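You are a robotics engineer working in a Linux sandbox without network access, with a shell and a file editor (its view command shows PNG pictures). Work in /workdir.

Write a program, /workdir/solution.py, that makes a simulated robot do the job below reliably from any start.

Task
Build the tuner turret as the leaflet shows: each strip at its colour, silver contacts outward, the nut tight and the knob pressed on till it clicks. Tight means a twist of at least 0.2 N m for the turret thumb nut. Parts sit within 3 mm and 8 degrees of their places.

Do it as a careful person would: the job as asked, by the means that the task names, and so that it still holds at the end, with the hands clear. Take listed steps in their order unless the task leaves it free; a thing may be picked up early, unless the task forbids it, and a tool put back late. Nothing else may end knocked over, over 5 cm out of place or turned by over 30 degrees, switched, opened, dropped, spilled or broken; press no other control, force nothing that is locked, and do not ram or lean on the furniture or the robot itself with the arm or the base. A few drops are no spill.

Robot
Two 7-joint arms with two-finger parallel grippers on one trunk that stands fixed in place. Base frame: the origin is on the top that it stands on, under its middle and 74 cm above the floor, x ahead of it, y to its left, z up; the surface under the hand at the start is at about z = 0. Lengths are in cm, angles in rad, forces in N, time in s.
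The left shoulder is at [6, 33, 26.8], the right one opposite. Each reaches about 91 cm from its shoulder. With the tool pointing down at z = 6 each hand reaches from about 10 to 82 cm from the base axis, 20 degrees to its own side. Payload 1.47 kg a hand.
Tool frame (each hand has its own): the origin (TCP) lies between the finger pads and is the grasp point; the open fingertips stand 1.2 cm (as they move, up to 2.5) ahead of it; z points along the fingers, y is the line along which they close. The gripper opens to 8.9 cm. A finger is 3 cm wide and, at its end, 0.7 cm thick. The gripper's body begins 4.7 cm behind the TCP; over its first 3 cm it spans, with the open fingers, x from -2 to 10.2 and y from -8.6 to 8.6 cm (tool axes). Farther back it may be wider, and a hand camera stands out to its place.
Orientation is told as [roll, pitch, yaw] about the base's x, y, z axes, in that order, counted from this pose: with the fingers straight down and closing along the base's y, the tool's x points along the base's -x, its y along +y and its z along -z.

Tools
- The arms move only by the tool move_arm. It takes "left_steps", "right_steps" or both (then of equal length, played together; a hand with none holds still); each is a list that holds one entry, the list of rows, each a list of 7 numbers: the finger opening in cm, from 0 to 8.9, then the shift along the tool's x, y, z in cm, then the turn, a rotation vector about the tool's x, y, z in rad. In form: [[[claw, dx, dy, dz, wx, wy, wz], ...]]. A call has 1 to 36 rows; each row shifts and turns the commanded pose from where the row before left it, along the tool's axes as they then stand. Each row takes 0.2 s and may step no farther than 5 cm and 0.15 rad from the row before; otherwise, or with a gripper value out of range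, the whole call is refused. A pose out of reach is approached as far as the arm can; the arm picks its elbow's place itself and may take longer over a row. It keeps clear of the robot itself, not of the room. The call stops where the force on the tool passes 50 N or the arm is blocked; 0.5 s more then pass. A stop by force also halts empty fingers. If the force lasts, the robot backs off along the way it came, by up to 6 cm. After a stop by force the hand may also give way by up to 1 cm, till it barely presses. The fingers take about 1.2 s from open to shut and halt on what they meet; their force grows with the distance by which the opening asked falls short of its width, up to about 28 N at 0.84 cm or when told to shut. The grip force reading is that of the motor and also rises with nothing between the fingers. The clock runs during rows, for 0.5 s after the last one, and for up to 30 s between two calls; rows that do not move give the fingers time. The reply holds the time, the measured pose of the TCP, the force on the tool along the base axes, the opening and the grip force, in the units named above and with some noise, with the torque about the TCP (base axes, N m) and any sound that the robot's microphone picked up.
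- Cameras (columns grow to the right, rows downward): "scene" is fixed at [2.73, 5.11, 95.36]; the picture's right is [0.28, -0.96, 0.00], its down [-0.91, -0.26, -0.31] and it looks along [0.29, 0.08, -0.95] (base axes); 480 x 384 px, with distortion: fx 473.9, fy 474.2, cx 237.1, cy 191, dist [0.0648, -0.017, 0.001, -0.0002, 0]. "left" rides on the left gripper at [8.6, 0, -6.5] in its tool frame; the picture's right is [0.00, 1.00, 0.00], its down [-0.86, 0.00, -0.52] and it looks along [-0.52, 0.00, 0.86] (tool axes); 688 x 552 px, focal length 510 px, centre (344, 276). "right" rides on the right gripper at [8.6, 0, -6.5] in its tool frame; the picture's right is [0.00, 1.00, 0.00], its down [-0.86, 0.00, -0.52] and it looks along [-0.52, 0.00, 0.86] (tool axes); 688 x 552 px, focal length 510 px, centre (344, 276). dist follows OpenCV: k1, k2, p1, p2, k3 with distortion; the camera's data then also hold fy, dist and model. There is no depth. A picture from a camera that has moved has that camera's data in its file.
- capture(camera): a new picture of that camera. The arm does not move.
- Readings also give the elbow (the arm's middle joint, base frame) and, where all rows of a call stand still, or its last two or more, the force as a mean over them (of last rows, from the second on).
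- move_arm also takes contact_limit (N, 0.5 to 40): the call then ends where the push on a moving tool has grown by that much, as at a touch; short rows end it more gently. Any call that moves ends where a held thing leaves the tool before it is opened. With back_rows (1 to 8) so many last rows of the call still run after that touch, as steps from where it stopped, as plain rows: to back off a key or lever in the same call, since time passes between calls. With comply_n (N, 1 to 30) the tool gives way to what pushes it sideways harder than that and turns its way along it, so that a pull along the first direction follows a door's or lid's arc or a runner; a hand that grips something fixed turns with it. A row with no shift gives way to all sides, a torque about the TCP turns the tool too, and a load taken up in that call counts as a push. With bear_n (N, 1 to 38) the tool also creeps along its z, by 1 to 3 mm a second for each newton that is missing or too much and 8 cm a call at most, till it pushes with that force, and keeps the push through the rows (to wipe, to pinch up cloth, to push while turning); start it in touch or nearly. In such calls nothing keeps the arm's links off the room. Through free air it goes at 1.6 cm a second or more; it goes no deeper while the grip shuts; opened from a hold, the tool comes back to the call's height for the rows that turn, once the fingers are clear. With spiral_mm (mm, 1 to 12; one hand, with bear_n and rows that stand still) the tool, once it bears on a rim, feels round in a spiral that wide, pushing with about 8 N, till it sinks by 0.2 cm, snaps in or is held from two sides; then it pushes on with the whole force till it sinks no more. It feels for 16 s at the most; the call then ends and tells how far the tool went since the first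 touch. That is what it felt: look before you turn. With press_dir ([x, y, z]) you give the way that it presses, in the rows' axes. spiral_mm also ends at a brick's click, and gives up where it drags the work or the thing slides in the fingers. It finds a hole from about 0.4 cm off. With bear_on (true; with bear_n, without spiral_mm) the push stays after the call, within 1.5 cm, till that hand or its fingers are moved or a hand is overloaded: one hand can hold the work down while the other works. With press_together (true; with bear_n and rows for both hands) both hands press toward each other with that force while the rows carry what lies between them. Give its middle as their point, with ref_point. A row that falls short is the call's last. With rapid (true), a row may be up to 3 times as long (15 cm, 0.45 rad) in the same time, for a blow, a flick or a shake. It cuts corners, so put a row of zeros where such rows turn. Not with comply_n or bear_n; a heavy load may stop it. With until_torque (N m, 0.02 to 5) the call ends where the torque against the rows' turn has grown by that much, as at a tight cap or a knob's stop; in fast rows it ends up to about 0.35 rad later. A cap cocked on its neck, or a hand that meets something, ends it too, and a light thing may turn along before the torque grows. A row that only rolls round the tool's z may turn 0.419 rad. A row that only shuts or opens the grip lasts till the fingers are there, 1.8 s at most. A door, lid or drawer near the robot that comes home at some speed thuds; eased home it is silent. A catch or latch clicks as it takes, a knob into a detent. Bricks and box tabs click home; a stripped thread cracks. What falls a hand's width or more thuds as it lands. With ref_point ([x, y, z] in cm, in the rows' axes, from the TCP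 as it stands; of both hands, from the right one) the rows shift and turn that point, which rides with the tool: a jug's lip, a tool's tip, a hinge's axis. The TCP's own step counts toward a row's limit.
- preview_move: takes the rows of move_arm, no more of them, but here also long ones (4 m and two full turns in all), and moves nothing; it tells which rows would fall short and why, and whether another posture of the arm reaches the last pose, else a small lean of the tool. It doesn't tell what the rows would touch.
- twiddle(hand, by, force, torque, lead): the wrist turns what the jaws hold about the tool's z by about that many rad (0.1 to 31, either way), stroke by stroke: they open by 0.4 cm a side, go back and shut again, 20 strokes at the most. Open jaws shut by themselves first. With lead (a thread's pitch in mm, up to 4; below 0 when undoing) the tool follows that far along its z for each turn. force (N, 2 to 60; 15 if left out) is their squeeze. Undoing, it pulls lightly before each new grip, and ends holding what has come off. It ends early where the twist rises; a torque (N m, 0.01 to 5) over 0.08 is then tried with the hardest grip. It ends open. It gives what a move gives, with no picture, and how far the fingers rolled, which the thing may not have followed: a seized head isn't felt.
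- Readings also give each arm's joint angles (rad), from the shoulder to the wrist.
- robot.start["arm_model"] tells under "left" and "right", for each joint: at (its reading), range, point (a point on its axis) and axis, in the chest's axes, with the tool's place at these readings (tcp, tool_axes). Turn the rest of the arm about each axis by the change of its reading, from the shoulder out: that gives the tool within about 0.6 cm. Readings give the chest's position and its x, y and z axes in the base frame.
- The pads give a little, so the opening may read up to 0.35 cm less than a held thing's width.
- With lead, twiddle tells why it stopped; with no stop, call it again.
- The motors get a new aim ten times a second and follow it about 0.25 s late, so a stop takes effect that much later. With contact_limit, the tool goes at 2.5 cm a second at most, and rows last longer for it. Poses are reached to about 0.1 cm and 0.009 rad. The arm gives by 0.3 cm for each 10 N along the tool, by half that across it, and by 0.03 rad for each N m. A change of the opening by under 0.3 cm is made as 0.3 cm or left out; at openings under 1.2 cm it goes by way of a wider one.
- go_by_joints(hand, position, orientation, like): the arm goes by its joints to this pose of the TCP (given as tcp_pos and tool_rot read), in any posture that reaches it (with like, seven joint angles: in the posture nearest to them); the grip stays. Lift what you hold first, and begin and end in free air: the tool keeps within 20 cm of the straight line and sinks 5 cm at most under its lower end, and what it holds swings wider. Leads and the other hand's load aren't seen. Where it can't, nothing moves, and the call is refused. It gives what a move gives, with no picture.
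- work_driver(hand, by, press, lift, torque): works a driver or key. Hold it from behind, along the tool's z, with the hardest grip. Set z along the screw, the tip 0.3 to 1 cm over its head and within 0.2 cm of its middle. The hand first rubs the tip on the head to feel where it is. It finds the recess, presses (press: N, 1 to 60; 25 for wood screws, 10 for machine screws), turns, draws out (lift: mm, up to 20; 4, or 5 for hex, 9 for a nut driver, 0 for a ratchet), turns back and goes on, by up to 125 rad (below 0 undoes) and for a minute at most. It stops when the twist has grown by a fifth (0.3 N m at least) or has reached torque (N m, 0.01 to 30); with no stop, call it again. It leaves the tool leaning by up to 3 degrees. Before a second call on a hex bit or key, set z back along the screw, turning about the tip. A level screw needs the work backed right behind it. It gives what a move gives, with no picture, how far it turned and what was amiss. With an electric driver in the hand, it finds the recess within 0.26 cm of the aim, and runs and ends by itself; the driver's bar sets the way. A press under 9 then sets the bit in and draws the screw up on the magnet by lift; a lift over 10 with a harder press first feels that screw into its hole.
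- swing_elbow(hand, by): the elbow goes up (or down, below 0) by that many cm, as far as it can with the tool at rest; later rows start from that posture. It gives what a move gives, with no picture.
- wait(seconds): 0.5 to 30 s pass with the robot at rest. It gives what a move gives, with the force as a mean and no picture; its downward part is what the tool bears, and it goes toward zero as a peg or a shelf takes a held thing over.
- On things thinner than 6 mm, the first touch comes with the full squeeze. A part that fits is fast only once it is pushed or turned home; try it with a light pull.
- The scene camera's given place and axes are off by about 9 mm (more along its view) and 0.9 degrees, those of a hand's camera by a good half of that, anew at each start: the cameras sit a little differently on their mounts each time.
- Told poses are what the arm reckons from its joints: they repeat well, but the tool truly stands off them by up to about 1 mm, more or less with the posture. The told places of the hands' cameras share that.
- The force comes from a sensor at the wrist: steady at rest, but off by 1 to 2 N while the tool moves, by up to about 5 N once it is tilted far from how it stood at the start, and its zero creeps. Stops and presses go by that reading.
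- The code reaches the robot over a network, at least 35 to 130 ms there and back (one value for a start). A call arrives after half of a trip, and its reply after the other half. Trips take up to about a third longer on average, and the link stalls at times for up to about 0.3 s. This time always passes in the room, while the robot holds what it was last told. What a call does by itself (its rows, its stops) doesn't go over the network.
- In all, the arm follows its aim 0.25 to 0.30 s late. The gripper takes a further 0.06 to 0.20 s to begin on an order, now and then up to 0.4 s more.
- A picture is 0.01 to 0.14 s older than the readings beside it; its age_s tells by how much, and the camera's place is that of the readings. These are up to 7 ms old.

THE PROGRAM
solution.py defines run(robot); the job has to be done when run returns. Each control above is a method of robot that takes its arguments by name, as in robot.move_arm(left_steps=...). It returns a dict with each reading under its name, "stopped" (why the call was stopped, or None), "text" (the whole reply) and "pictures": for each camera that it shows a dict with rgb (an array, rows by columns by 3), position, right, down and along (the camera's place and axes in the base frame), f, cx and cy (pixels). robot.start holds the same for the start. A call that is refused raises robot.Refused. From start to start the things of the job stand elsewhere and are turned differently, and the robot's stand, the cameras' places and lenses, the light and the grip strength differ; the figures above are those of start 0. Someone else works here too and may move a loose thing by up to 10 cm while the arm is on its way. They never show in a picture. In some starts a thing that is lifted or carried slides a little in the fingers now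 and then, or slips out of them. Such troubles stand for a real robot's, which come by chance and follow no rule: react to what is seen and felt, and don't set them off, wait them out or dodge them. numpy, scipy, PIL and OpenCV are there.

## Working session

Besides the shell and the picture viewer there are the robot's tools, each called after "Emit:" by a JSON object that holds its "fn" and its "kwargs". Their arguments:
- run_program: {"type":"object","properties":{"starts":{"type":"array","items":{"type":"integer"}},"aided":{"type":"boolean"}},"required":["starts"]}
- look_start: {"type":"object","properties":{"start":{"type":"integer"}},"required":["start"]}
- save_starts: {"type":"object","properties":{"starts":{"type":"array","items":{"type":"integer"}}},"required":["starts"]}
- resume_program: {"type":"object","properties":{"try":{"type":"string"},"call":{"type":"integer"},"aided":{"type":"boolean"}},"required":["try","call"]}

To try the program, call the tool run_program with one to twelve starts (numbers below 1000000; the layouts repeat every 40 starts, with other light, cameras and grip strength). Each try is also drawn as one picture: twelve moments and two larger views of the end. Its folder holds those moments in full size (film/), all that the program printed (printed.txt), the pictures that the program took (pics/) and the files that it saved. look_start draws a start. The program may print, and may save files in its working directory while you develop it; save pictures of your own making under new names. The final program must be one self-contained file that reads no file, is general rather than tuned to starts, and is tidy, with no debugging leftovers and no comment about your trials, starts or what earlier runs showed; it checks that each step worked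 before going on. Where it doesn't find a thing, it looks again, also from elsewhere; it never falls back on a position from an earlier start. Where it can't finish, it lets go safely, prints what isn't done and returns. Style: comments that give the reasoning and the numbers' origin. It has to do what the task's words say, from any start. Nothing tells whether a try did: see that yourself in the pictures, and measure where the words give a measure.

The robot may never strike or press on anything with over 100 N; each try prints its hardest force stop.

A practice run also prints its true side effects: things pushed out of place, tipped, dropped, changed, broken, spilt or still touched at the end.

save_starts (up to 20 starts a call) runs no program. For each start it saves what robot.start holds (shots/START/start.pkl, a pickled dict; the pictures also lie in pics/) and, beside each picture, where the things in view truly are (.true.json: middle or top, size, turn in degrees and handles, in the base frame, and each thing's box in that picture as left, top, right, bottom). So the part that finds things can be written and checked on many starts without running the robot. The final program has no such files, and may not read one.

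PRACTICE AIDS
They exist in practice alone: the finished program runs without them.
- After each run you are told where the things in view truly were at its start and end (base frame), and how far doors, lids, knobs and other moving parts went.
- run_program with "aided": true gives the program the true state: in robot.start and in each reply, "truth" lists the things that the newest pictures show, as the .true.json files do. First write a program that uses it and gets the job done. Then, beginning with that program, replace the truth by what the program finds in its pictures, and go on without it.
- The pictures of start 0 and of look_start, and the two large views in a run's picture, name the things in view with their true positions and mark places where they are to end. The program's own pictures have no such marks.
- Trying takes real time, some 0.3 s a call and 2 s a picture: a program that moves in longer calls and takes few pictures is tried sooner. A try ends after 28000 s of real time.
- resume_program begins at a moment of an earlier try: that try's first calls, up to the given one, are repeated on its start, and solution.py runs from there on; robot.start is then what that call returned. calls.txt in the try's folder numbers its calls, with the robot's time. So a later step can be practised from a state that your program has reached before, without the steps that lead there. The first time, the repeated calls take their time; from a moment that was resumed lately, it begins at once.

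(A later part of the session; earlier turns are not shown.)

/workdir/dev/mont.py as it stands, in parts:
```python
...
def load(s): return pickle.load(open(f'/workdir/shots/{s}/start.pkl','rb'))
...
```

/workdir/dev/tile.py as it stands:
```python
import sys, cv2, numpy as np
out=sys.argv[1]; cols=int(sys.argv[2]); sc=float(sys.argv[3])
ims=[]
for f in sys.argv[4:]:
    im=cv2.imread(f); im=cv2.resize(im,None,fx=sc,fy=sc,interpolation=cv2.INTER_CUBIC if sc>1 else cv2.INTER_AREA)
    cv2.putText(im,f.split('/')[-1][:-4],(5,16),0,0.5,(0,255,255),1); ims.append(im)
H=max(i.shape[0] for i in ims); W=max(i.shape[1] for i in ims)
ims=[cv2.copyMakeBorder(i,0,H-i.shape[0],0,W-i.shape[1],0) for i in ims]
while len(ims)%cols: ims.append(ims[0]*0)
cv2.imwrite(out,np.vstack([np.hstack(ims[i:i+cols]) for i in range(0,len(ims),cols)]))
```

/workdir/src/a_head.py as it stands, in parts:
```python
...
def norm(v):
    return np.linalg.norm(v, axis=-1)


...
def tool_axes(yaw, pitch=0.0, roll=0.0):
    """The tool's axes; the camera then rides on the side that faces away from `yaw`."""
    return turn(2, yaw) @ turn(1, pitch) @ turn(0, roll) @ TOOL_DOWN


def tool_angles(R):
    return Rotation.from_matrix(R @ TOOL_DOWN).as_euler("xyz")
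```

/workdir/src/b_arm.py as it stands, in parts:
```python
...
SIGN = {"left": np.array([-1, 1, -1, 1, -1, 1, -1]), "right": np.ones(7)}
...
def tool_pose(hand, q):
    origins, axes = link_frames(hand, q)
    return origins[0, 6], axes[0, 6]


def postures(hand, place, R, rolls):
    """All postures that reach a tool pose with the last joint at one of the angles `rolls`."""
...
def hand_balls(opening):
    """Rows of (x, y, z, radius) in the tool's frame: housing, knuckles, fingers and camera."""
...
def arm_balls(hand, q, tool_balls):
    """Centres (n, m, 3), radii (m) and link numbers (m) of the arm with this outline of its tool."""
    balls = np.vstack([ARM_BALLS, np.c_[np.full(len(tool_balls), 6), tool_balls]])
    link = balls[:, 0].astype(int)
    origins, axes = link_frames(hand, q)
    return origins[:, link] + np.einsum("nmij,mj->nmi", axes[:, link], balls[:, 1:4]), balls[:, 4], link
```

```bash
cd /workdir; cat > /tmp/t.py <<'E'
import pickle,re,glob
exec(open('/workdir/src/a_head.py').read()); exec(open('/workdir/src/b_arm.py').read())
np.set_printoptions(precision=3,suppress=True,linewidth=200)
for l in open('/workdir/runs/008_start3/printed.txt'):
    if 'leant' in l and ' left p=' in l:
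        q=np.array(eval(re.search(r' q=(\[.*?\])',l).group(1)))*SIGN['left']
        c,r,k=arm_balls('left',q,hand_balls(8.9)); y=c[0,:,1]+r; x=c[0,:,0]-r; print(round(y.max(),2),k[y.argmax()],c[0,y.argmax()],round(x.min(),2),'blocked' in l)
print(open('/workdir/runs/010_start0/printed.txt').read()[-2500:])
E
python /tmp/t.py; cat runs/007_start0/printed.txt | cut -c1-330 | tail -40
```

```text
48.82 2 [ 1.495 44.015 55.233] -5.6 True
48.65 2 [ 0.861 43.848 55.19 ] -6.63 True
49.82 2 [ 6.69  45.022 55.173] -7.53 True
40.82 2 [15.203 36.016 56.062] -5.49 False
49.79 2 [ 5.366 44.99  55.188] -7.74 True
48.93 2 [ 3.935 44.133 55.468] -7.5 True
48.96 2 [-1.    44.159 54.666] -10.03 True
48.98 2 [-1.898 44.176 54.418] -11.17 True
8.6 p=[25.4, 10.84, 12.12] F=[-0.2, 0.2, 1.0] Tz=0.01 o=1.19 g=28.3 stopped in row 10 (left hand): the force on the tool changed by as muc 
strip 7 0.2 0
move t=56.4 p=[30.04, 9.65, 15.93] F=[-0.4, 0.1, 0.0] Tz=0.01 o=1.19 g=27.9 stopped in row 8 (left hand): the force on the tool changed by as much 
raw t=65.0 p=[29.89, 9.61, 11.07] F=[-0.3, 0.2, 0.7] Tz=0.01 o=1.19 g=28.0 stopped in row 3 (left hand): it sank and bears again, or is held from ['the left tool went since the first touch: [-0.15, -0.08, -4.87]']
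move t=66.6 p=[29.86, 9.63, 11.72] F=[-0.1, -0.2, -0.4] Tz=0.0 o=1.19 g=27.8  
strip 9 -0.15 0
move t=86.0 p=[29.88, 6.35, 15.29] F=[0.9, -2.5, 1.2] Tz=-0.02 o=1.19 g=27.4  
move t=88.9 p=[29.87, 6.33, 11.91] F=[2.8, -2.5, 1.1] Tz=-0.01 o=1.19 g=27.6  
strip 10 0 0.12
move t=97.8 p=[28.16, 22.48, 18.16] F=[-0.1, 0.0, -0.1] Tz=-0.01 o=2.81 g=0.0 stopped in row 2 (left hand): the arm was blocked; the commanded pose  ['the left forearm leant on something, up to 34 N']
move t=98.7 p=[28.28, 22.56, 17.68] F=[0.0, -0.2, 0.1] Tz=0.01 o=2.81 g=0.1 stopped in row 3 (left hand): the arm was blocked (forearm on somethin ['the left forearm leant on something, up to 33 N']
raw t=99.9 p=[28.31, 22.58, 17.69] F=[0.0, -0.1, 0.0] Tz=0.01 o=0.0 g=22.5  ['the left forearm leant on something, up to 31 N']
move t=100.8 p=[28.42, 22.74, 17.41] F=[-0.1, -0.3, 0.1] Tz=0.0 o=0.0 g=22.5 stopped in row 2 (left hand): the arm was blocked (forearm on somethin ['the left forearm leant on something, up to 37 N']
move t=102.4 p=[28.43, 22.95, 17.48] F=[-0.2, -0.3, 0.0] Tz=0.01 o=0.0 g=22.3 stopped in row 2 (left hand): the arm was blocked (forearm on somethin ['the left forearm leant on something, up to 43 N']
move t=110.2 p=[28.85, 5.23, 15.22] F=[-0.1, -0.2, 0.0] Tz=0.0 o=0.0 g=22.7  
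move t=113.2 p=[28.79, 5.23, 11.82] F=[-0.4, 0.1, 2.1] Tz=0.0 o=0.0 g=22.5  
strip 11 0 0.22
move t=134.1 p=[27.33, 4.7, 16.23] F=[-0.4, 0.1, 0.5] Tz=0.0 o=1.19 g=27.6 stopped in row 6 (left hand): the force on the tool changed by as much 
raw t=143.7 p=[27.11, 4.73, 11.01] F=[-1.5, -0.1, 4.2] Tz=0.01 o=1.19 g=28.3  ['the left tool went since the first touch: [-0.25, 0.04, -5.2]']
move t=145.3 p=[27.08, 4.75, 11.64] F=[0.1, -0.6, -0.6] Tz=0.0 o=1.19 g=27.9  
strip 12 0.1 0.1
move t=168.2 p=[25.41, 5.03, 15.23] F=[-1.5, 2.4, 1.2] Tz=0.0 o=1.19 g=28.0  
move t=170.8 p=[25.42, 5.07, 12.14] F=[-0.7, 0.8, 0.4] Tz=-0.01 o=1.19 g=27.8 stopped in row 10 (left hand): the force on the tool changed by as muc 

go like=[ 0.001 -0.474  0.     2.284 -0.     1.331 -3.141] t=2.8 right p=[40.07, -32.97, 30.0] r=[-0.002, 0.0, -0.002] F=[0.2, 0.0, 0.1] T=[0.0, 0.02, -0.01] o=8.88 g=0.1 q=[0.223, -0.48, -0.178, 2.281, -0.086, 1.335, -3.054] el=[-2.5, -35.9, 55.2]  
go like=[-0.001 -0.609  0.     2.522  0.     1.229  3.141] t=4.2 left p=[35.99, 32.99, 24.98] r=[0.004, 0.0, 0.001] F=[-0.2, 0.4, 0.1] T=[-0.07, -0.03, 0.0] o=8.88 g=0.0 q=[-0.166, -0.618, 0.141, 2.522, 0.082, 1.232, 3.065] el=[-6.38, 30.2, 53.7]  
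z 8.75 az -45 cam 0 . . . o o o o o o 2
z 8.75 az -45 cam 90 . . . . . o o + + 4
z 8.75 az -45 cam 135 . . . o o o o + + 6
z 8.75 az -45 cam 180 . . . . . . o + + 8
z 8.75 az 0 cam 0 . . o o o o o o o 10
z 8.75 az 0 cam 90 . . . . . + + + + 11
z 8.75 az 0 cam 135 . . . o o o o + + 12
z 8.75 az 0 cam 180 . . . . . . o + + 14
z 8.75 az 50 cam 0 . . o o o + + + + 15
z 8.75 az 50 cam 90 . . . . . + + + + 17
z 8.75 az 50 cam 135 . . . o o + + + + 18
z 8.75 az 50 cam 180 . . . . . . o + + 19
mast z 2.8 az 0 cam 0 o o o o o o o o o 22
mast z 2.8 az 0 cam 90 . . . . + + + + + 23
mast z 2.8 az 45 cam 0 + + + + + + + + + 24
mast z 2.8 az 45 cam 90 . . . . o o o o o 27
mast z 2.8 az 90 cam 0 o o o o o o o o . 30
mast z 2.8 az 90 cam 90 . . . . o o o o o 32
left hand would fall short: row 1 (row 1: the arm would meet the robot's body; short by 17.8 cm and 1.449 rad; no clear posture reaches the last pose from here; it does with the tool turned by [0.192, 0.192, 0.0] rad about the base axes)
left hand would fall short: row 1 (row 1: the arm would meet the robot's body; short by 17.2 cm and 1.449 rad; another posture of the arm reaches the last pose)
left hand would fall short: row 1 (row 1: the arm would meet the robot's body; short by 9.1 cm and 0.733 rad; no clear posture reaches the last pose from here)
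every row is in reach
left hand would fall short: row 1 (row 1: joint 2, 7 at its end (1 is at the shoulder); short by 15.8 cm and 1.92 rad; no clear posture reaches the last pose from here; it does with the tool turned by [0.0, 0.262, 0.0] rad about the base axes)
left hand would fall short: row 1 (row 1: joint 2, 7 at its end (1 is at the shoulder); short by 14.9 cm and 1.937 rad; another posture of the arm reaches the last pose)
left hand would fall short: row 1 (row 1: joint 4 at its end (1 is at the shoulder); short by 0.8 cm and 0.035 rad; another posture of the arm reaches the last pose)
go like=[ 0.259 -0.532  0.     2.539 -0.594  1.35  -1.115] t=16.2 left p=[35.97, 38.04, 24.96] r=[0.007, -0.6, 1.567] F=[-0.7, -0.3, -0.7] T=[0.09, -0.09, -0.06] o=8.88 g=0.1 q=[0.278, -0.527, -0.016, 2.536, -0.599, 1.36, -1.11] el=[-3.82, 35.89, 54.79]  
go like=[ 0.187 -0.182  0.     2.246 -0.621  1.267 -1.136] t=17.4 left p=[46.02, 38.0, 24.91] r=[0.007, -0.6, 1.569] F=[-0.7, -0.1, -0.7] T=[0.05, -0.08, -0.07] o=8.88 g=0.0 q=[0.195, -0.178, -0.007, 2.243, -0.62, 1.274, -1.136] el=[6.0, 32.97, 56.6]  
```

```bash
cd /workdir; cat > solution.py <<'E'
exec(open('/workdir/src/a_head.py').read()); exec(open('/workdir/src/b_arm.py').read())
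np.set_printoptions(precision=2,suppress=True,linewidth=200)
def run(robot):
    h='right'; cur=np.array(robot.start[h+'_joint angles'])
    def show(tag,o):
        q=np.array(o[h+'_joint angles']); print(tag,q,o[h+'_elbow'],o['time_s'],o['stopped'] or '',o.get('hardest press of base, trunk or arm so far','')); return q
    def goto(q):
        nonlocal cur
        n=int(np.ceil(np.abs(q-cur).max()/0.6)); a=cur.copy()
        for i in range(1,n+1):
            l=a+(q-a)*i/n; p,R=tool_pose(h,l)
            o=robot.go_by_joints(hand=h,position=p.tolist(),orientation=tool_angles(R).tolist(),like=l.tolist())
            cur=np.array(o[h+'_joint angles']); print('   off',cur-l,o['time_s'])
        return o
    for yaw,j3 in((1.57,0),(1.57,0.9),(1.57,-0.9),(0.35,0.5)):
        Q=postures(h,np.array([36,-22,27.]),tool_axes(yaw),np.linspace(-3,3,1200))
        Q=Q[(Q[:,5]>0)&(np.abs(Q[:,4])<1.5)&(np.abs(Q[:,0])<2)]
        q=Q[np.argmin(np.abs(Q[:,2]-j3))]; print('TARGET',yaw,q)
        show('go',goto(q))
        show('still1',robot.move_arm(right_steps=[[[8.8,0,0,0,0,0,0]]]))
        show('still10',robot.move_arm(right_steps=[[[8.8,0,0,0,0,0,0]]*10]))
        show('grip',robot.move_arm(right_steps=[[[3,0,0,0,0,0,0]]]))
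        show('down3',robot.move_arm(right_steps=[[[3,0,0,4,0,0,0]]*3]))
        show('up3',robot.move_arm(right_steps=[[[3,0,0,-4,0,0,0]]*3]))
        show('down24',robot.move_arm(right_steps=[[[3,0,0,.5,0,0,0]]*24]))
        show('up24',robot.move_arm(right_steps=[[[3,0,0,-.5,0,0,0]]*24]))
        show('tiny10',robot.move_arm(right_steps=[[[3,0,0,.1,0,0,0]]*10]))
        cur=show('tiny10up',robot.move_arm(right_steps=[[[3,0,0,-.1,0,0,0]]*10]))
    print(sorted(robot.move_arm(right_steps=[[[3,0,0,0,0,0,0]]]).keys()))
E
```

```text
(no output)
```

Emit:
{"fn": "run_program", "kwargs": {"starts": [0]}}

```text
start 0: the program ran to its end; ended at 131 s after 60 calls; force stops 0; side effects: none; picture: runs/014_start0/film.png
truly, at the start (base frame, cm): red channel strip middle [23.5, 24.4, 3.9], turned -115.0 degrees; orange channel strip middle [24.0, 37.4, 3.9], turned -115.0 degrees; yellow channel strip middle [26.8, 31.7, 3.9], turned -115.0 degrees; green channel strip middle [29.7, 26.0, 3.9], turned -115.0 degrees; blue channel strip middle [18.9, 26.5, 3.9], turned -115.0 degrees; purple channel strip middle [33.1, 33.2, 3.9], turned -115.0 degrees; grey channel strip middle [22.3, 33.8, 3.9], turned -115.0 degrees; white channel strip middle [25.1, 28.1, 3.9], turned -115.0 degrees; brown channel strip middle [28.0, 22.3, 3.9], turned -115.0 degrees; black channel strip middle [28.5, 35.3, 3.9], turned -115.0 degrees; pink channel strip middle [31.4, 29.6, 3.9], turned -115.0 degrees; teal channel strip middle [20.6, 30.2, 3.9], turned -115.0 degrees; retaining plate middle [42.8, 8.1, 0.7], turned 145.0 degrees; detent star middle [37.6, -10.2, 0.6], turned 19.0 degrees; nylon collar middle [27.4, -4.5, 0.5], turned -37.0 degrees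; turret thumb nut middle [27.7, -12.3, 0.7], turned 65.0 degrees
truly, at the end (base frame, cm): red channel strip middle [23.5, 24.4, 3.9], turned -115.0 degrees; orange channel strip middle [24.0, 37.4, 3.9], turned -115.0 degrees; yellow channel strip middle [26.8, 31.7, 3.9], turned -115.0 degrees; green channel strip middle [29.7, 26.0, 3.9], turned -115.0 degrees; blue channel strip middle [18.9, 26.5, 3.9], turned -115.0 degrees; purple channel strip middle [33.1, 33.2, 3.9], turned -115.0 degrees; grey channel strip middle [22.3, 33.8, 3.9], turned -115.0 degrees; white channel strip middle [25.1, 28.1, 3.9], turned -115.0 degrees; brown channel strip middle [28.0, 22.3, 3.9], turned -115.0 degrees; black channel strip middle [28.5, 35.3, 3.9], turned -115.0 degrees; pink channel strip middle [31.4, 29.6, 3.9], turned -115.0 degrees; teal channel strip middle [20.6, 30.2, 3.9], turned -115.0 degrees; retaining plate middle [42.8, 8.1, 0.7], turned 145.0 degrees; detent star middle [37.6, -10.2, 0.6], turned 19.0 degrees; nylon collar middle [27.4, -4.5, 0.5], turned -37.0 degrees; turret thumb nut middle [27.7, -12.3, 0.7], turned 65.0 degrees
1  0.02  0.07 -0.09 -0.08] 70.0
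go [ 1.72 -1.11 -0.88  2.35 -0.77  1.67  2.7 ] [13.61, -57.0, 42.69] 70.0  
still1 [ 1.72 -1.11 -0.88  2.35 -0.77  1.67  2.7 ] [13.61, -57.0, 42.69] 71.5  
still10 [ 1.72 -1.11 -0.88  2.35 -0.77  1.67  2.7 ] [13.61, -57.0, 42.69] 74.1  
grip [ 1.71 -1.11 -0.88  2.35 -0.77  1.67  2.7 ] [13.61, -57.0, 42.69] 75.7  
down3 [ 1.69 -1.17 -1.15  2.58 -1.01  1.44  2.75] [13.81, -58.41, 40.3] 76.9  
up3 [ 1.72 -1.12 -0.88  2.35 -0.77  1.67  2.7 ] [13.6, -57.01, 42.69] 78.1  
down24 [ 1.68 -1.16 -1.15  2.58 -1.01  1.43  2.74] [13.7, -58.3, 40.48] 83.4  
up24 [ 1.72 -1.11 -0.88  2.35 -0.77  1.67  2.7 ] [13.61, -57.0, 42.7] 88.8  
tiny10 [ 1.71 -1.12 -0.9   2.37 -0.78  1.65  2.7 ] [13.5, -57.08, 42.61] 91.4  
tiny10up [ 1.71 -1.1  -0.88  2.35 -0.76  1.66  2.69] [13.39, -56.89, 43.0] 94.0  
TARGET 0.35 [-1.94 -1.95  0.5   2.22  1.16  2.63  1.75]
   off [ 0.04 -0.03 -0.   -0.01 -0.02  0.03  0.04] 95.4
   off [-0.22  0.11  0.03  0.01  0.08 -0.04 -0.2 ] 97.1
   off [-0.4   0.12 -0.   -0.01  0.08  0.04 -0.37] 98.7
   off [-0.45  0.07 -0.08 -0.04  0.02  0.15 -0.42] 100.1
   off [ 0. -0.  0. -0. -0. -0.  0.] 101.2
   off [ 0.99  0.51  0.3   0.13 -0.28 -0.73  0.71] 102.6
   off [ 0.29  0.18  0.2   0.04 -0.06 -0.28  0.17] 105.4
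go [-1.65 -1.76  0.7   2.25  1.1   2.35  1.93] [11.81, -3.8, 25.1] 105.4  
still1 [-1.65 -1.76  0.7   2.25  1.1   2.35  1.92] [11.69, -3.82, 25.19] 107.0  
still10 [-1.65 -1.76  0.7   2.25  1.1   2.35  1.92] [11.69, -3.82, 25.19] 109.6  
grip [-1.65 -1.76  0.7   2.25  1.1   2.35  1.92] [11.69, -3.82, 25.19] 111.4  
down3 [-0.97 -1.14  1.15  2.58  0.99  1.41  2.33] [-4.58, -9.11, 41.0] 113.4  
up3 [-1.   -1.1   0.88  2.35  0.76  1.66  2.38] [-3.9, -10.2, 43.21] 114.6  
down24 [-0.97 -1.13  1.15  2.59  0.99  1.4   2.33] [-4.5, -9.21, 41.31] 119.9  
up24 [-0.99 -1.09  0.88  2.35  0.75  1.65  2.38] [-3.99, -10.31, 43.31] 125.3  
tiny10 [-0.99 -1.09  0.9   2.37  0.77  1.63  2.38] [-4.1, -10.3, 43.09] 127.9  
tiny10up [-0.99 -1.09  0.88  2.35  0.75  1.65  2.38] [-4.01, -10.41, 43.39] 130.5  
['chest axes', 'chest position', 'left_elbow', 'left_ft_force', 'left_grasp_force', 'left_joint angles', 'left_mean force', 'left_opening', 'left_tcp_pos', 'left_tool_rot', 'left_torque', 'pictures', "right joints allow a turn about the tool's z of", 'right_elbow', 'right_ft_force', 'right_grasp_force', 'right_joint angles', 'right_mean force', 'right_opening', 'right_tcp_pos', 'right_tool_rot', 'right_torque', 'stopped', 'text', 'time_s']
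```

```bash
cd /workdir; cat $(ls -d runs/* | tail -1)/printed.txt
```

```text
TARGET 1.57 [ 0.35 -0.54 -0.    2.42 -0.    1.27  1.92]
   off [ 0.03 -0.   -0.03  0.    0.01 -0.   -0.  ] 1.6
   off [ 0.04 -0.   -0.04  0.    0.   -0.   -0.  ] 3.0
   off [ 0.04 -0.   -0.04  0.    0.   -0.   -0.  ] 4.4
   off [ 0.01 -0.   -0.01  0.   -0.   -0.    0.  ] 5.8
   off [-0.03  0.    0.03  0.    0.01  0.   -0.  ] 7.1
   off [ 0.  0. -0. -0. -0.  0.  0.] 8.5
   off [-0.03  0.    0.03 -0.    0.01  0.   -0.01] 9.9
   off [-0. -0.  0.  0. -0. -0. -0.] 11.3
go [ 0.35 -0.55  0.    2.42 -0.    1.26  1.92] [-4.09, -36.69, 54.6] 11.3  
still1 [ 0.35 -0.55  0.    2.42 -0.    1.26  1.92] [-3.98, -36.71, 54.6] 12.1  
still10 [ 0.35 -0.55  0.    2.42 -0.    1.26  1.92] [-3.98, -36.71, 54.6] 14.7  
grip [ 0.35 -0.55  0.    2.42 -0.    1.26  1.92] [-3.98, -36.71, 54.6] 16.4  
down3 [ 0.33 -0.41  0.02  2.68  0.01  0.87  1.91] [-0.49, -35.09, 55.81] 17.6  
up3 [ 0.34 -0.55  0.01  2.42  0.    1.26  1.92] [-4.11, -36.61, 54.6] 18.8  
down24 [ 0.33 -0.41  0.03  2.68  0.01  0.87  1.91] [-0.49, -35.01, 55.82] 24.2  
up24 [ 0.34 -0.55  0.01  2.42  0.    1.26  1.92] [-4.1, -36.5, 54.61] 29.6  
tiny10 [ 0.34 -0.54  0.02  2.45  0.01  1.23  1.92] [-3.99, -36.38, 54.61] 32.1  
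tiny10up [ 0.33 -0.55  0.02  2.42  0.01  1.26  1.91] [-4.11, -36.41, 54.6] 34.7  
TARGET 1.57 [-1.11 -1.22  0.89  2.33  0.83  1.76  1.07]
   off [-0. -0.  0. -0.  0. -0. -0.] 36.1
   off [ 0.03  0.01 -0.01  0.   -0.02 -0.02  0.02] 37.3
   off [ 0.03  0.04 -0.    0.01 -0.02 -0.03  0.03] 38.6
go [-1.08 -1.18  0.89  2.34  0.81  1.73  1.1 ] [-2.58, -8.29, 41.0] 38.6  
still1 [-1.08 -1.18  0.89  2.34  0.81  1.72  1.1 ] [-2.7, -8.4, 41.1] 40.2  
still10 [-1.08 -1.18  0.89  2.34  0.81  1.72  1.1 ] [-2.7, -8.4, 41.1] 42.8  
grip [-1.08 -1.18  0.89  2.34  0.81  1.72  1.1 ] [-2.7, -8.4, 41.1] 44.8  
down3 [-0.96 -1.11  1.15  2.59  0.98  1.39  1.12] [-4.7, -9.5, 41.61] 46.0  
up3 [-0.98 -1.08  0.87  2.35  0.75  1.64  1.17] [-4.08, -10.6, 43.48] 47.1  
down24 [-0.96 -1.11  1.15  2.59  0.98  1.39  1.13] [-4.71, -9.59, 41.79] 52.5  
up24 [-0.98 -1.08  0.87  2.35  0.75  1.64  1.17] [-4.08, -10.51, 43.5] 57.9  
tiny10 [-0.98 -1.09  0.89  2.38  0.76  1.62  1.17] [-4.19, -10.5, 43.39] 60.5  
tiny10up [-0.98 -1.08  0.87  2.35  0.74  1.64  1.17] [-4.11, -10.59, 43.7] 63.0  
TARGET 1.57 [ 1.82 -1.22 -0.89  2.33 -0.83  1.76  2.78]
   off [ 0.02  0.   -0.    0.01 -0.01 -0.01  0.01] 64.5
   off [ 0.02  0.   -0.01  0.   -0.01 -0.    0.01] 65.9
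   off [-0.08  0.01  0.02  0.    0.04 -0.01 -0.06] 67.2
   off [-0.05  0.02  0.01  0.    0.02 -0.02 -0.04] 68.6
   off [-0.1   0.1   0.01  0.02  0.07 -0.09 -0.08] 70.0
go [ 1.72 -1.11 -0.88  2.35 -0.77  1.67  2.7 ] [13.61, -57.0, 42.69] 70.0  
still1 [ 1.72 -1.11 -0.88  2.35 -0.77  1.67  2.7 ] [13.61, -57.0, 42.69] 71.5  
still10 [ 1.72 -1.11 -0.88  2.35 -0.77  1.67  2.7 ] [13.61, -57.0, 42.69] 74.1  
grip [ 1.71 -1.11 -0.88  2.35 -0.77  1.67  2.7 ] [13.61, -57.0, 42.69] 75.7  
down3 [ 1.69 -1.17 -1.15  2.58 -1.01  1.44  2.75] [13.81, -58.41, 40.3] 76.9  
up3 [ 1.72 -1.12 -0.88  2.35 -0.77  1.67  2.7 ] [13.6, -57.01, 42.69] 78.1  
down24 [ 1.68 -1.16 -1.15  2.58 -1.01  1.43  2.74] [13.7, -58.3, 40.48] 83.4  
up24 [ 1.72 -1.11 -0.88  2.35 -0.77  1.67  2.7 ] [13.61, -57.0, 42.7] 88.8  
tiny10 [ 1.71 -1.12 -0.9   2.37 -0.78  1.65  2.7 ] [13.5, -57.08, 42.61] 91.4  
tiny10up [ 1.71 -1.1  -0.88  2.35 -0.76  1.66  2.69] [13.39, -56.89, 43.0] 94.0  
TARGET 0.35 [-1.94 -1.95  0.5   2.22  1.16  2.63  1.75]
   off [ 0.04 -0.03 -0.   -0.01 -0.02  0.03  0.04] 95.4
   off [-0.22  0.11  0.03  0.01  0.08 -0.04 -0.2 ] 97.1
   off [-0.4   0.12 -0.   -0.01  0.08  0.04 -0.37] 98.7
   off [-0.45  0.07 -0.08 -0.04  0.02  0.15 -0.42] 100.1
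   off [ 0. -0.  0. -0. -0. -0.  0.] 101.2
   off [ 0.99  0.51  0.3   0.13 -0.28 -0.73  0.71] 102.6
   off [ 0.29  0.18  0.2   0.04 -0.06 -0.28  0.17] 105.4
go [-1.65 -1.76  0.7   2.25  1.1   2.35  1.93] [11.81, -3.8, 25.1] 105.4  
still1 [-1.65 -1.76  0.7   2.25  1.1   2.35  1.92] [11.69, -3.82, 25.19] 107.0  
still10 [-1.65 -1.76  0.7   2.25  1.1   2.35  1.92] [11.69, -3.82, 25.19] 109.6  
grip [-1.65 -1.76  0.7   2.25  1.1   2.35  1.92] [11.69, -3.82, 25.19] 111.4  
down3 [-0.97 -1.14  1.15  2.58  0.99  1.41  2.33] [-4.58, -9.11, 41.0] 113.4  
up3 [-1.   -1.1   0.88  2.35  0.76  1.66  2.38] [-3.9, -10.2, 43.21] 114.6  
down24 [-0.97 -1.13  1.15  2.59  0.99  1.4   2.33] [-4.5, -9.21, 41.31] 119.9  
up24 [-0.99 -1.09  0.88  2.35  0.75  1.65  2.38] [-3.99, -10.31, 43.31] 125.3  
tiny10 [-0.99 -1.09  0.9   2.37  0.77  1.63  2.38] [-4.1, -10.3, 43.09] 127.9  
tiny10up [-0.99 -1.09  0.88  2.35  0.75  1.65  2.38] [-4.01, -10.41, 43.39] 130.5  
['chest axes', 'chest position', 'left_elbow', 'left_ft_force', 'left_grasp_force', 'left_joint angles', 'left_mean force', 'left_opening', 'left_tcp_pos', 'left_tool_rot', 'left_torque', 'pictures', "right joints allow a turn about the tool's z of", 'right_elbow', 'right_ft_force', 'right_grasp_force', 'right_joint angles', 'right_mean force', 'right_opening', 'right_tcp_pos', 'right_tool_rot', 'right_torque', 'stopped', 'text', 'time_s']
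```

```bash
cd /workdir; python - <<'E'
import cv2,numpy as np
ims=[]
for s in range(40):
    im=cv2.resize(cv2.imread(f'shots/{s}/pics/000_left.png'),None,fx=.3,fy=.3,interpolation=cv2.INTER_AREA); cv2.putText(im,str(s),(5,16),0,0.5,(0,255,255),1); ims.append(im)
cv2.imwrite('viz/t.png',np.vstack([np.hstack(ims[i:i+8]) for i in range(0,40,8)]))
ims=[]
for s in range(40):
    im=cv2.resize(cv2.imread(f'shots/{s}/pics/000_scene.png'),(240,192),interpolation=cv2.INTER_AREA); cv2.putText(im,str(s),(5,16),0,0.5,(0,255,255),1); ims.append(im)
cv2.imwrite('viz/t2.png',np.vstack([np.hstack(ims[i:i+8]) for i in range(0,40,8)]))
E
```

```text
(no output)
```

View /workdir/viz/t.png

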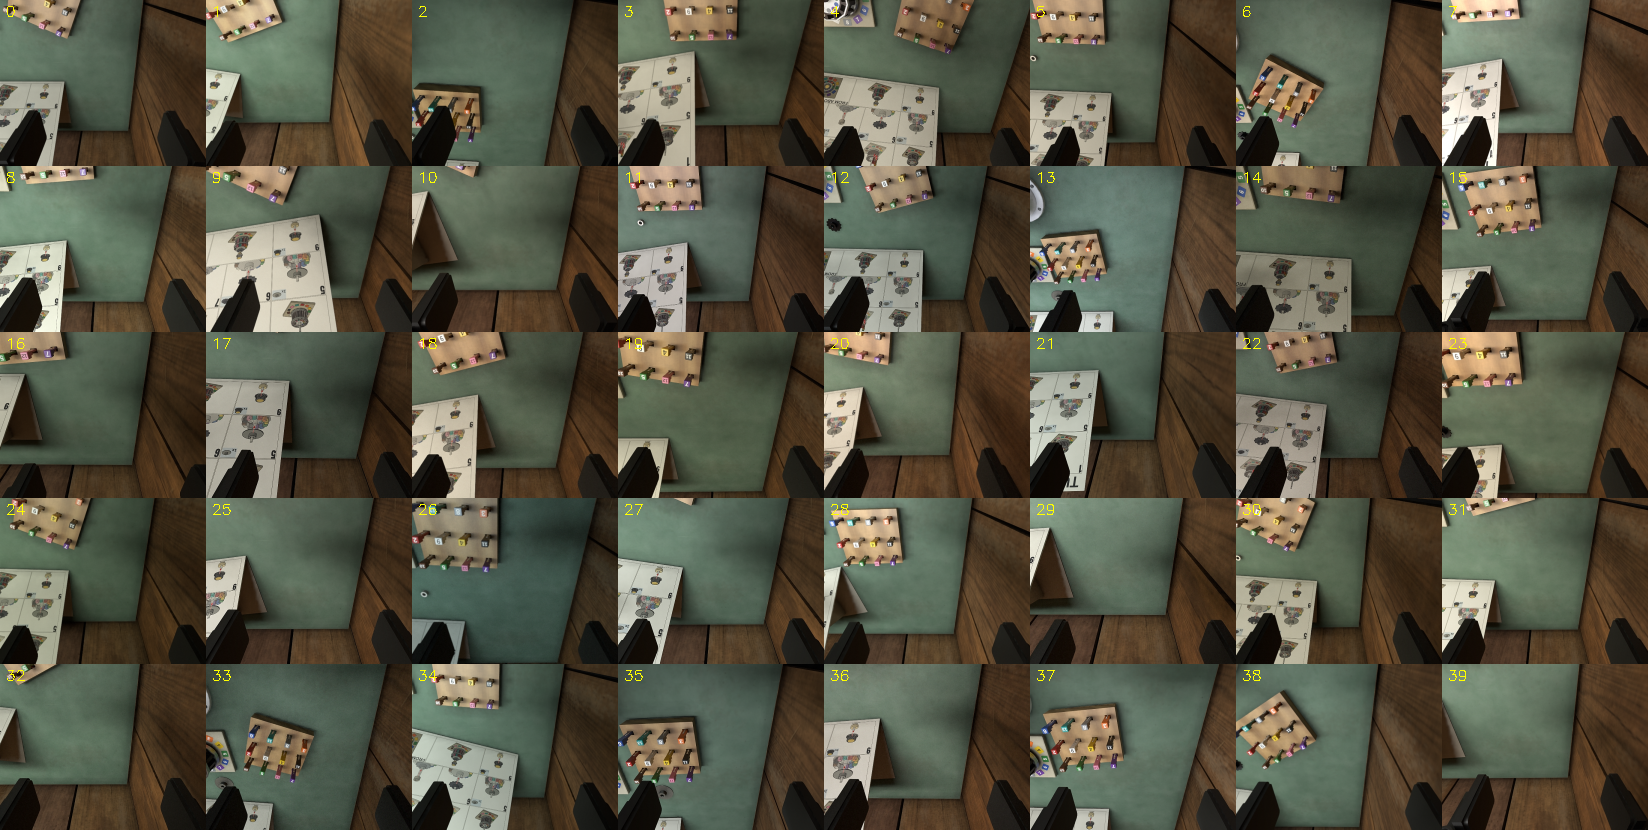

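View /workdir/viz/t2.png

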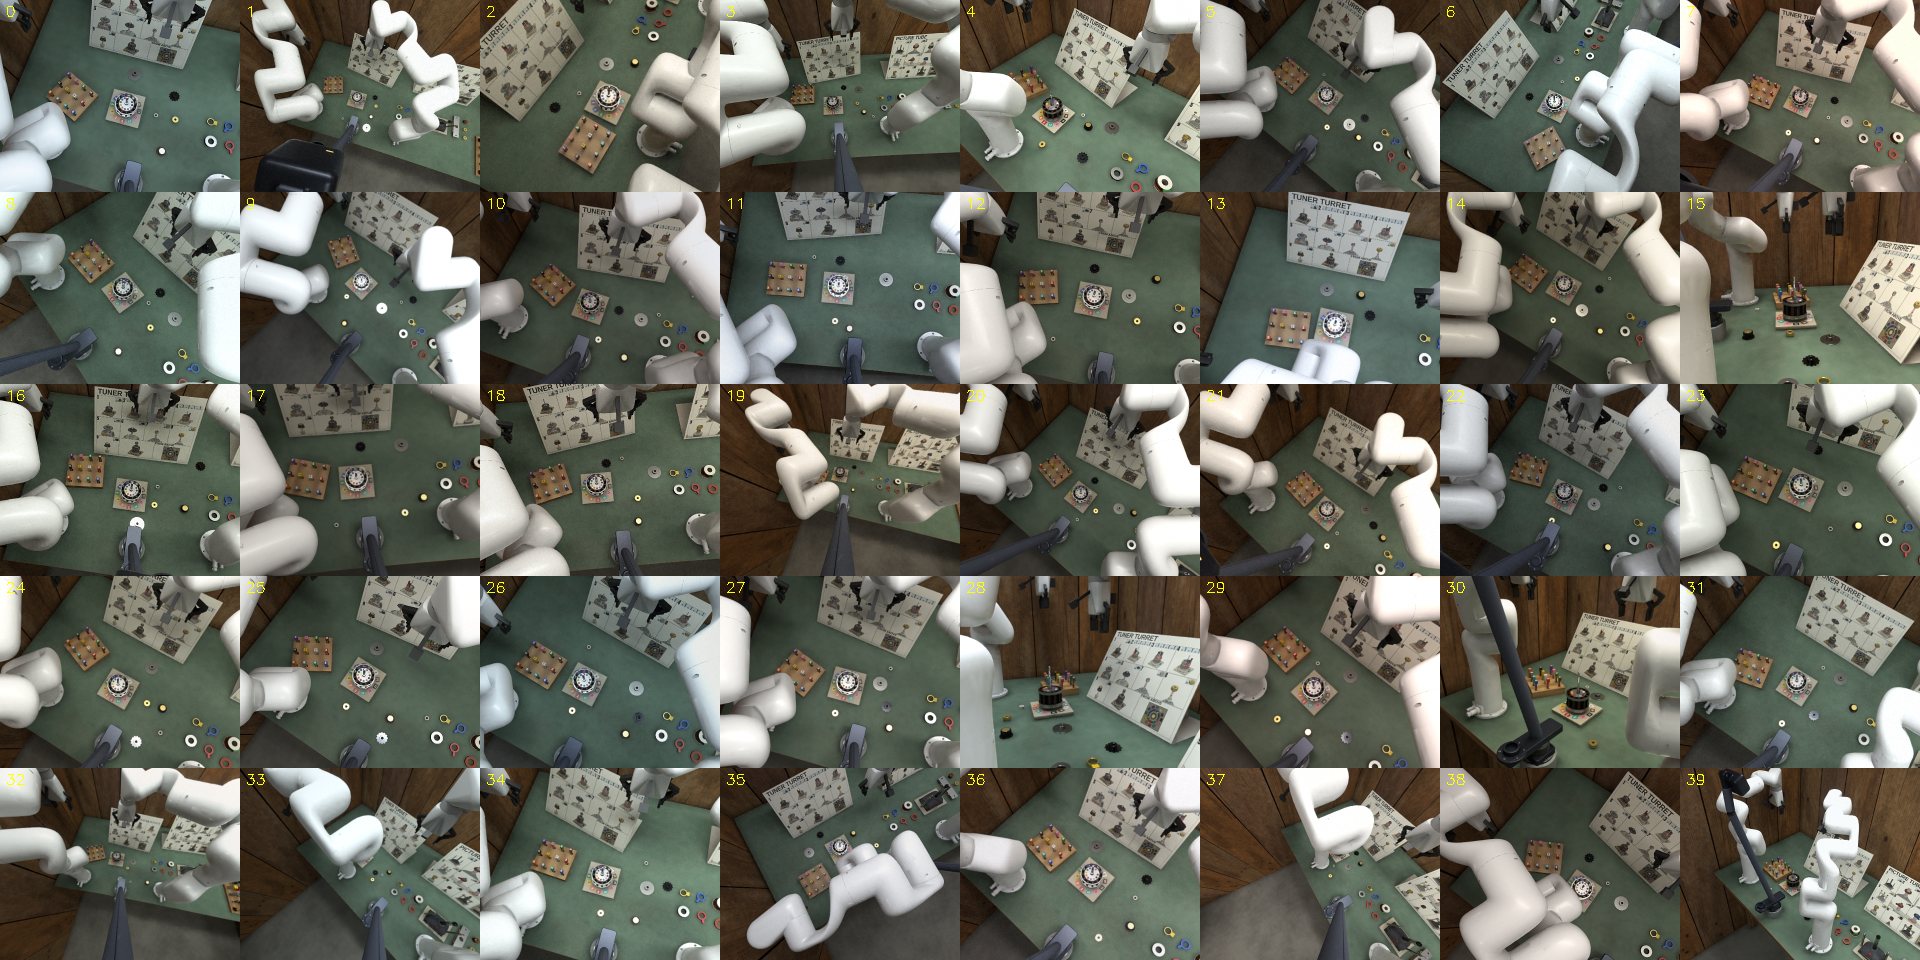

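```bash
cd /workdir; python dev/tile.py viz/t.png 3 0.85 runs/006_start0/v00[1-9]*.png
```

```text
(no output)
```

View /workdir/viz/t.png

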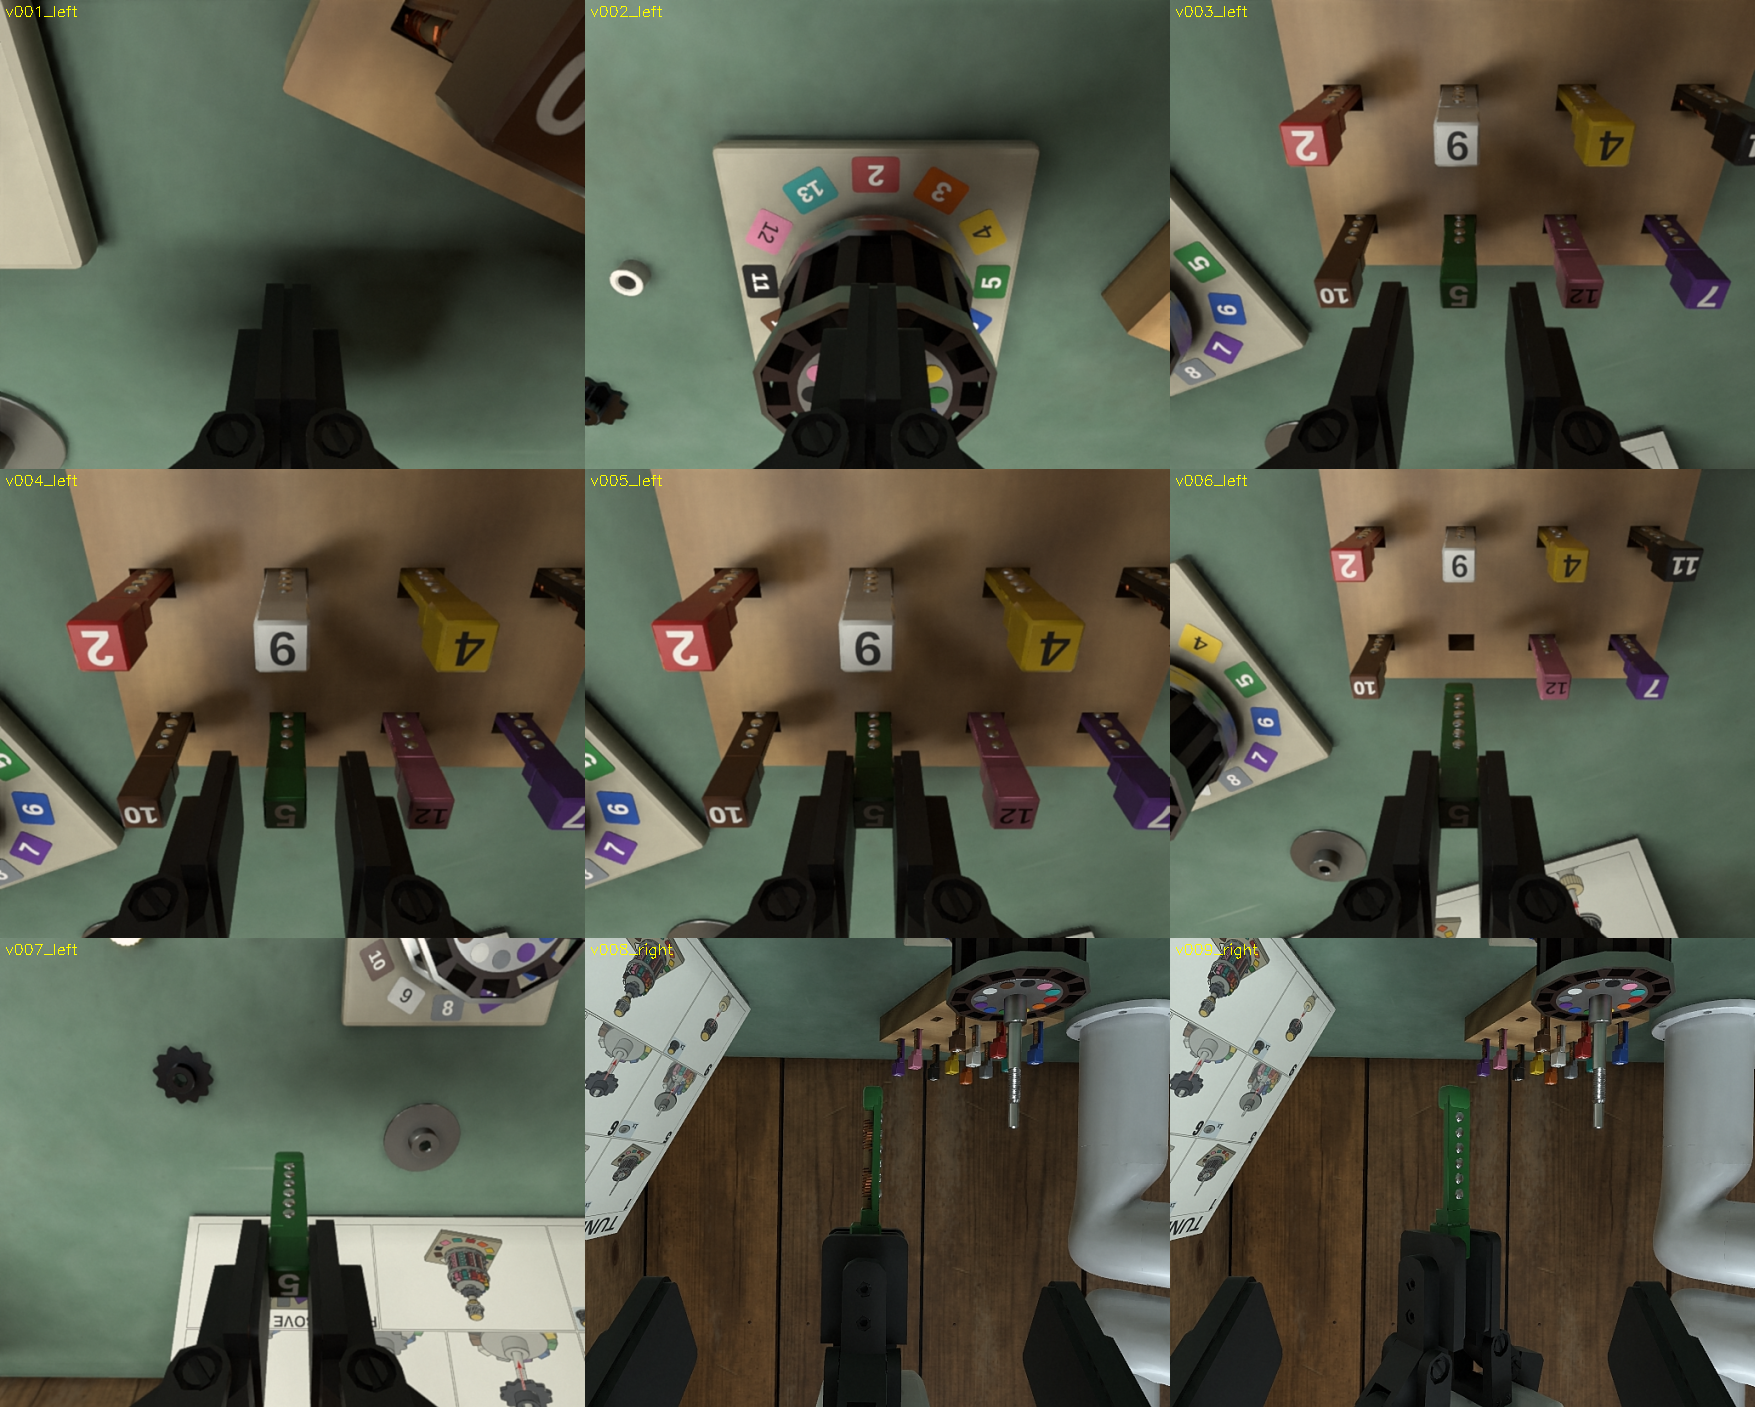

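```bash
cd /workdir; python dev/tile.py viz/t.png 3 1.3 shots/30/pics/000_scene.png shots/39/pics/000_scene.png shots/16/pics/000_scene.png shots/3/pics/000_scene.png shots/1/pics/000_scene.png shots/28/pics/000_scene.png; for s in 30 39 16 3 1 28; do python -c "
import json;d=json.load(open('shots/$s/pics/000_scene.json'));print($s,d['position'],d['along'])"; done
```

```text
30 [-31.91, -37.03, 51.73] [0.6636, 0.6125, -0.4295]
39 [-56.01, -81.82, 120.29] [0.4995, 0.572, -0.6506]
16 [-8.7, 3.72, 103.79] [0.3284, 0.0448, -0.9435]
3 [-9.08, -0.49, 77.71] [0.457, -0.0329, -0.8889]
1 [-5.37, -5.85, 102.02] [0.2927, 0.0853, -0.9524]
28 [13.95, -71.71, 34.86] [0.2649, 0.9276, -0.2635]
```

View /workdir/viz/t.png

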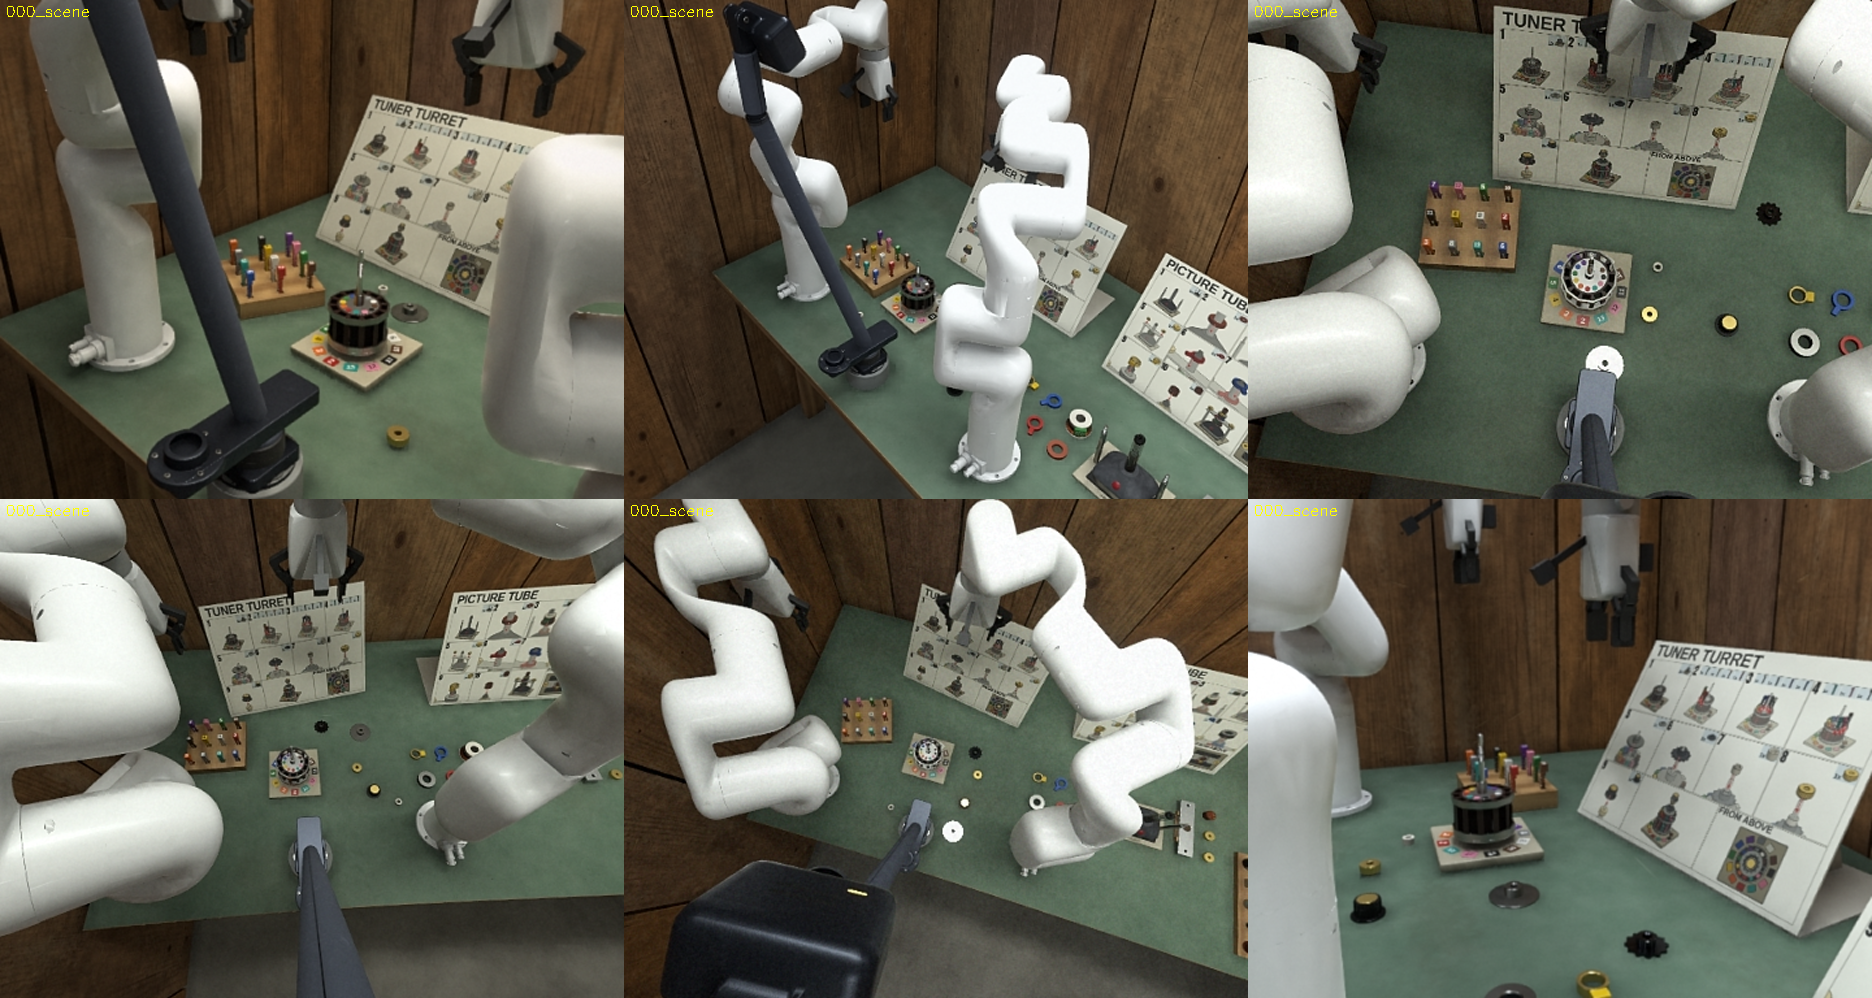

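```bash
cd /workdir; cat > /tmp/t.py <<'E'
import json,numpy as np,cv2
np.set_printoptions(precision=1,suppress=True)
def ray(s,u,v):
    d=json.load(open(f'/workdir/shots/{s}/pics/000_scene.json'))
    K=np.array([[d['f'],0,d['cx']],[0,d.get('fy',d['f']),d['cy']],[0,0,1]])
    x=cv2.undistortPoints(np.array([[[u/1.3,v/1.3]]],float),K,np.array(d.get('dist',[0,0,0,0,0]),float))[0,0]
    r=x[0]*np.array(d['right'])+x[1]*np.array(d['down'])+np.array(d['along']); return np.array(d['position']),r/np.linalg.norm(r)
def tri(*L):
    A=0;b=0
    for l in L:
        p,r=ray(*l); M=np.eye(3)-np.outer(r,r); A=A+M;b=b+M@p
    return np.linalg.solve(A,b)
def ony(s,u,v):
    p,r=ray(s,u,v); return p-r*p[1]/r[1]
print(tri((30,287,370),(16,332,371),(3,300,318),(39,882-624,321)))
print(tri((30,319,386),(16,367,373),(3,321,318),(39,896-624,329)))
for a in[(30,247,410),(30,175,200),(30,108,0),(39,234,335),(39,185,230),(39,131,115),(39,120,50),(39,178,50),(39,150,5),(30,185,445),(30,150,470),(39,240,378),(39,240,362)]: print(a,ony(*a))
E
python /tmp/t.py
```

```text
[ 5.7  1.6 11.7]
[ 5.7 -3.  12.3]
(30, 247, 410) [-0.6  0.  11.4]
(30, 175, 200) [-6.6  0.  35. ]
(30, 108, 0) [-9.9  0.  49. ]
(39, 234, 335) [-5.5  0.  14.8]
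(39, 185, 230) [-13.1   0.   47.5]
(39, 131, 115) [-18.8   0.   72.1]
(39, 120, 50) [-18.5   0.   81.8]
(39, 178, 50) [-9.7  0.  79.3]
(39, 150, 5) [-13.    0.   86.5]
(30, 185, 445) [-8.  0. 12.]
(30, 150, 470) [-11.6   0.   11.8]
(39, 240, 378) [-5.1  0.   0.1]
(39, 240, 362) [-4.7  0.   5.3]
```

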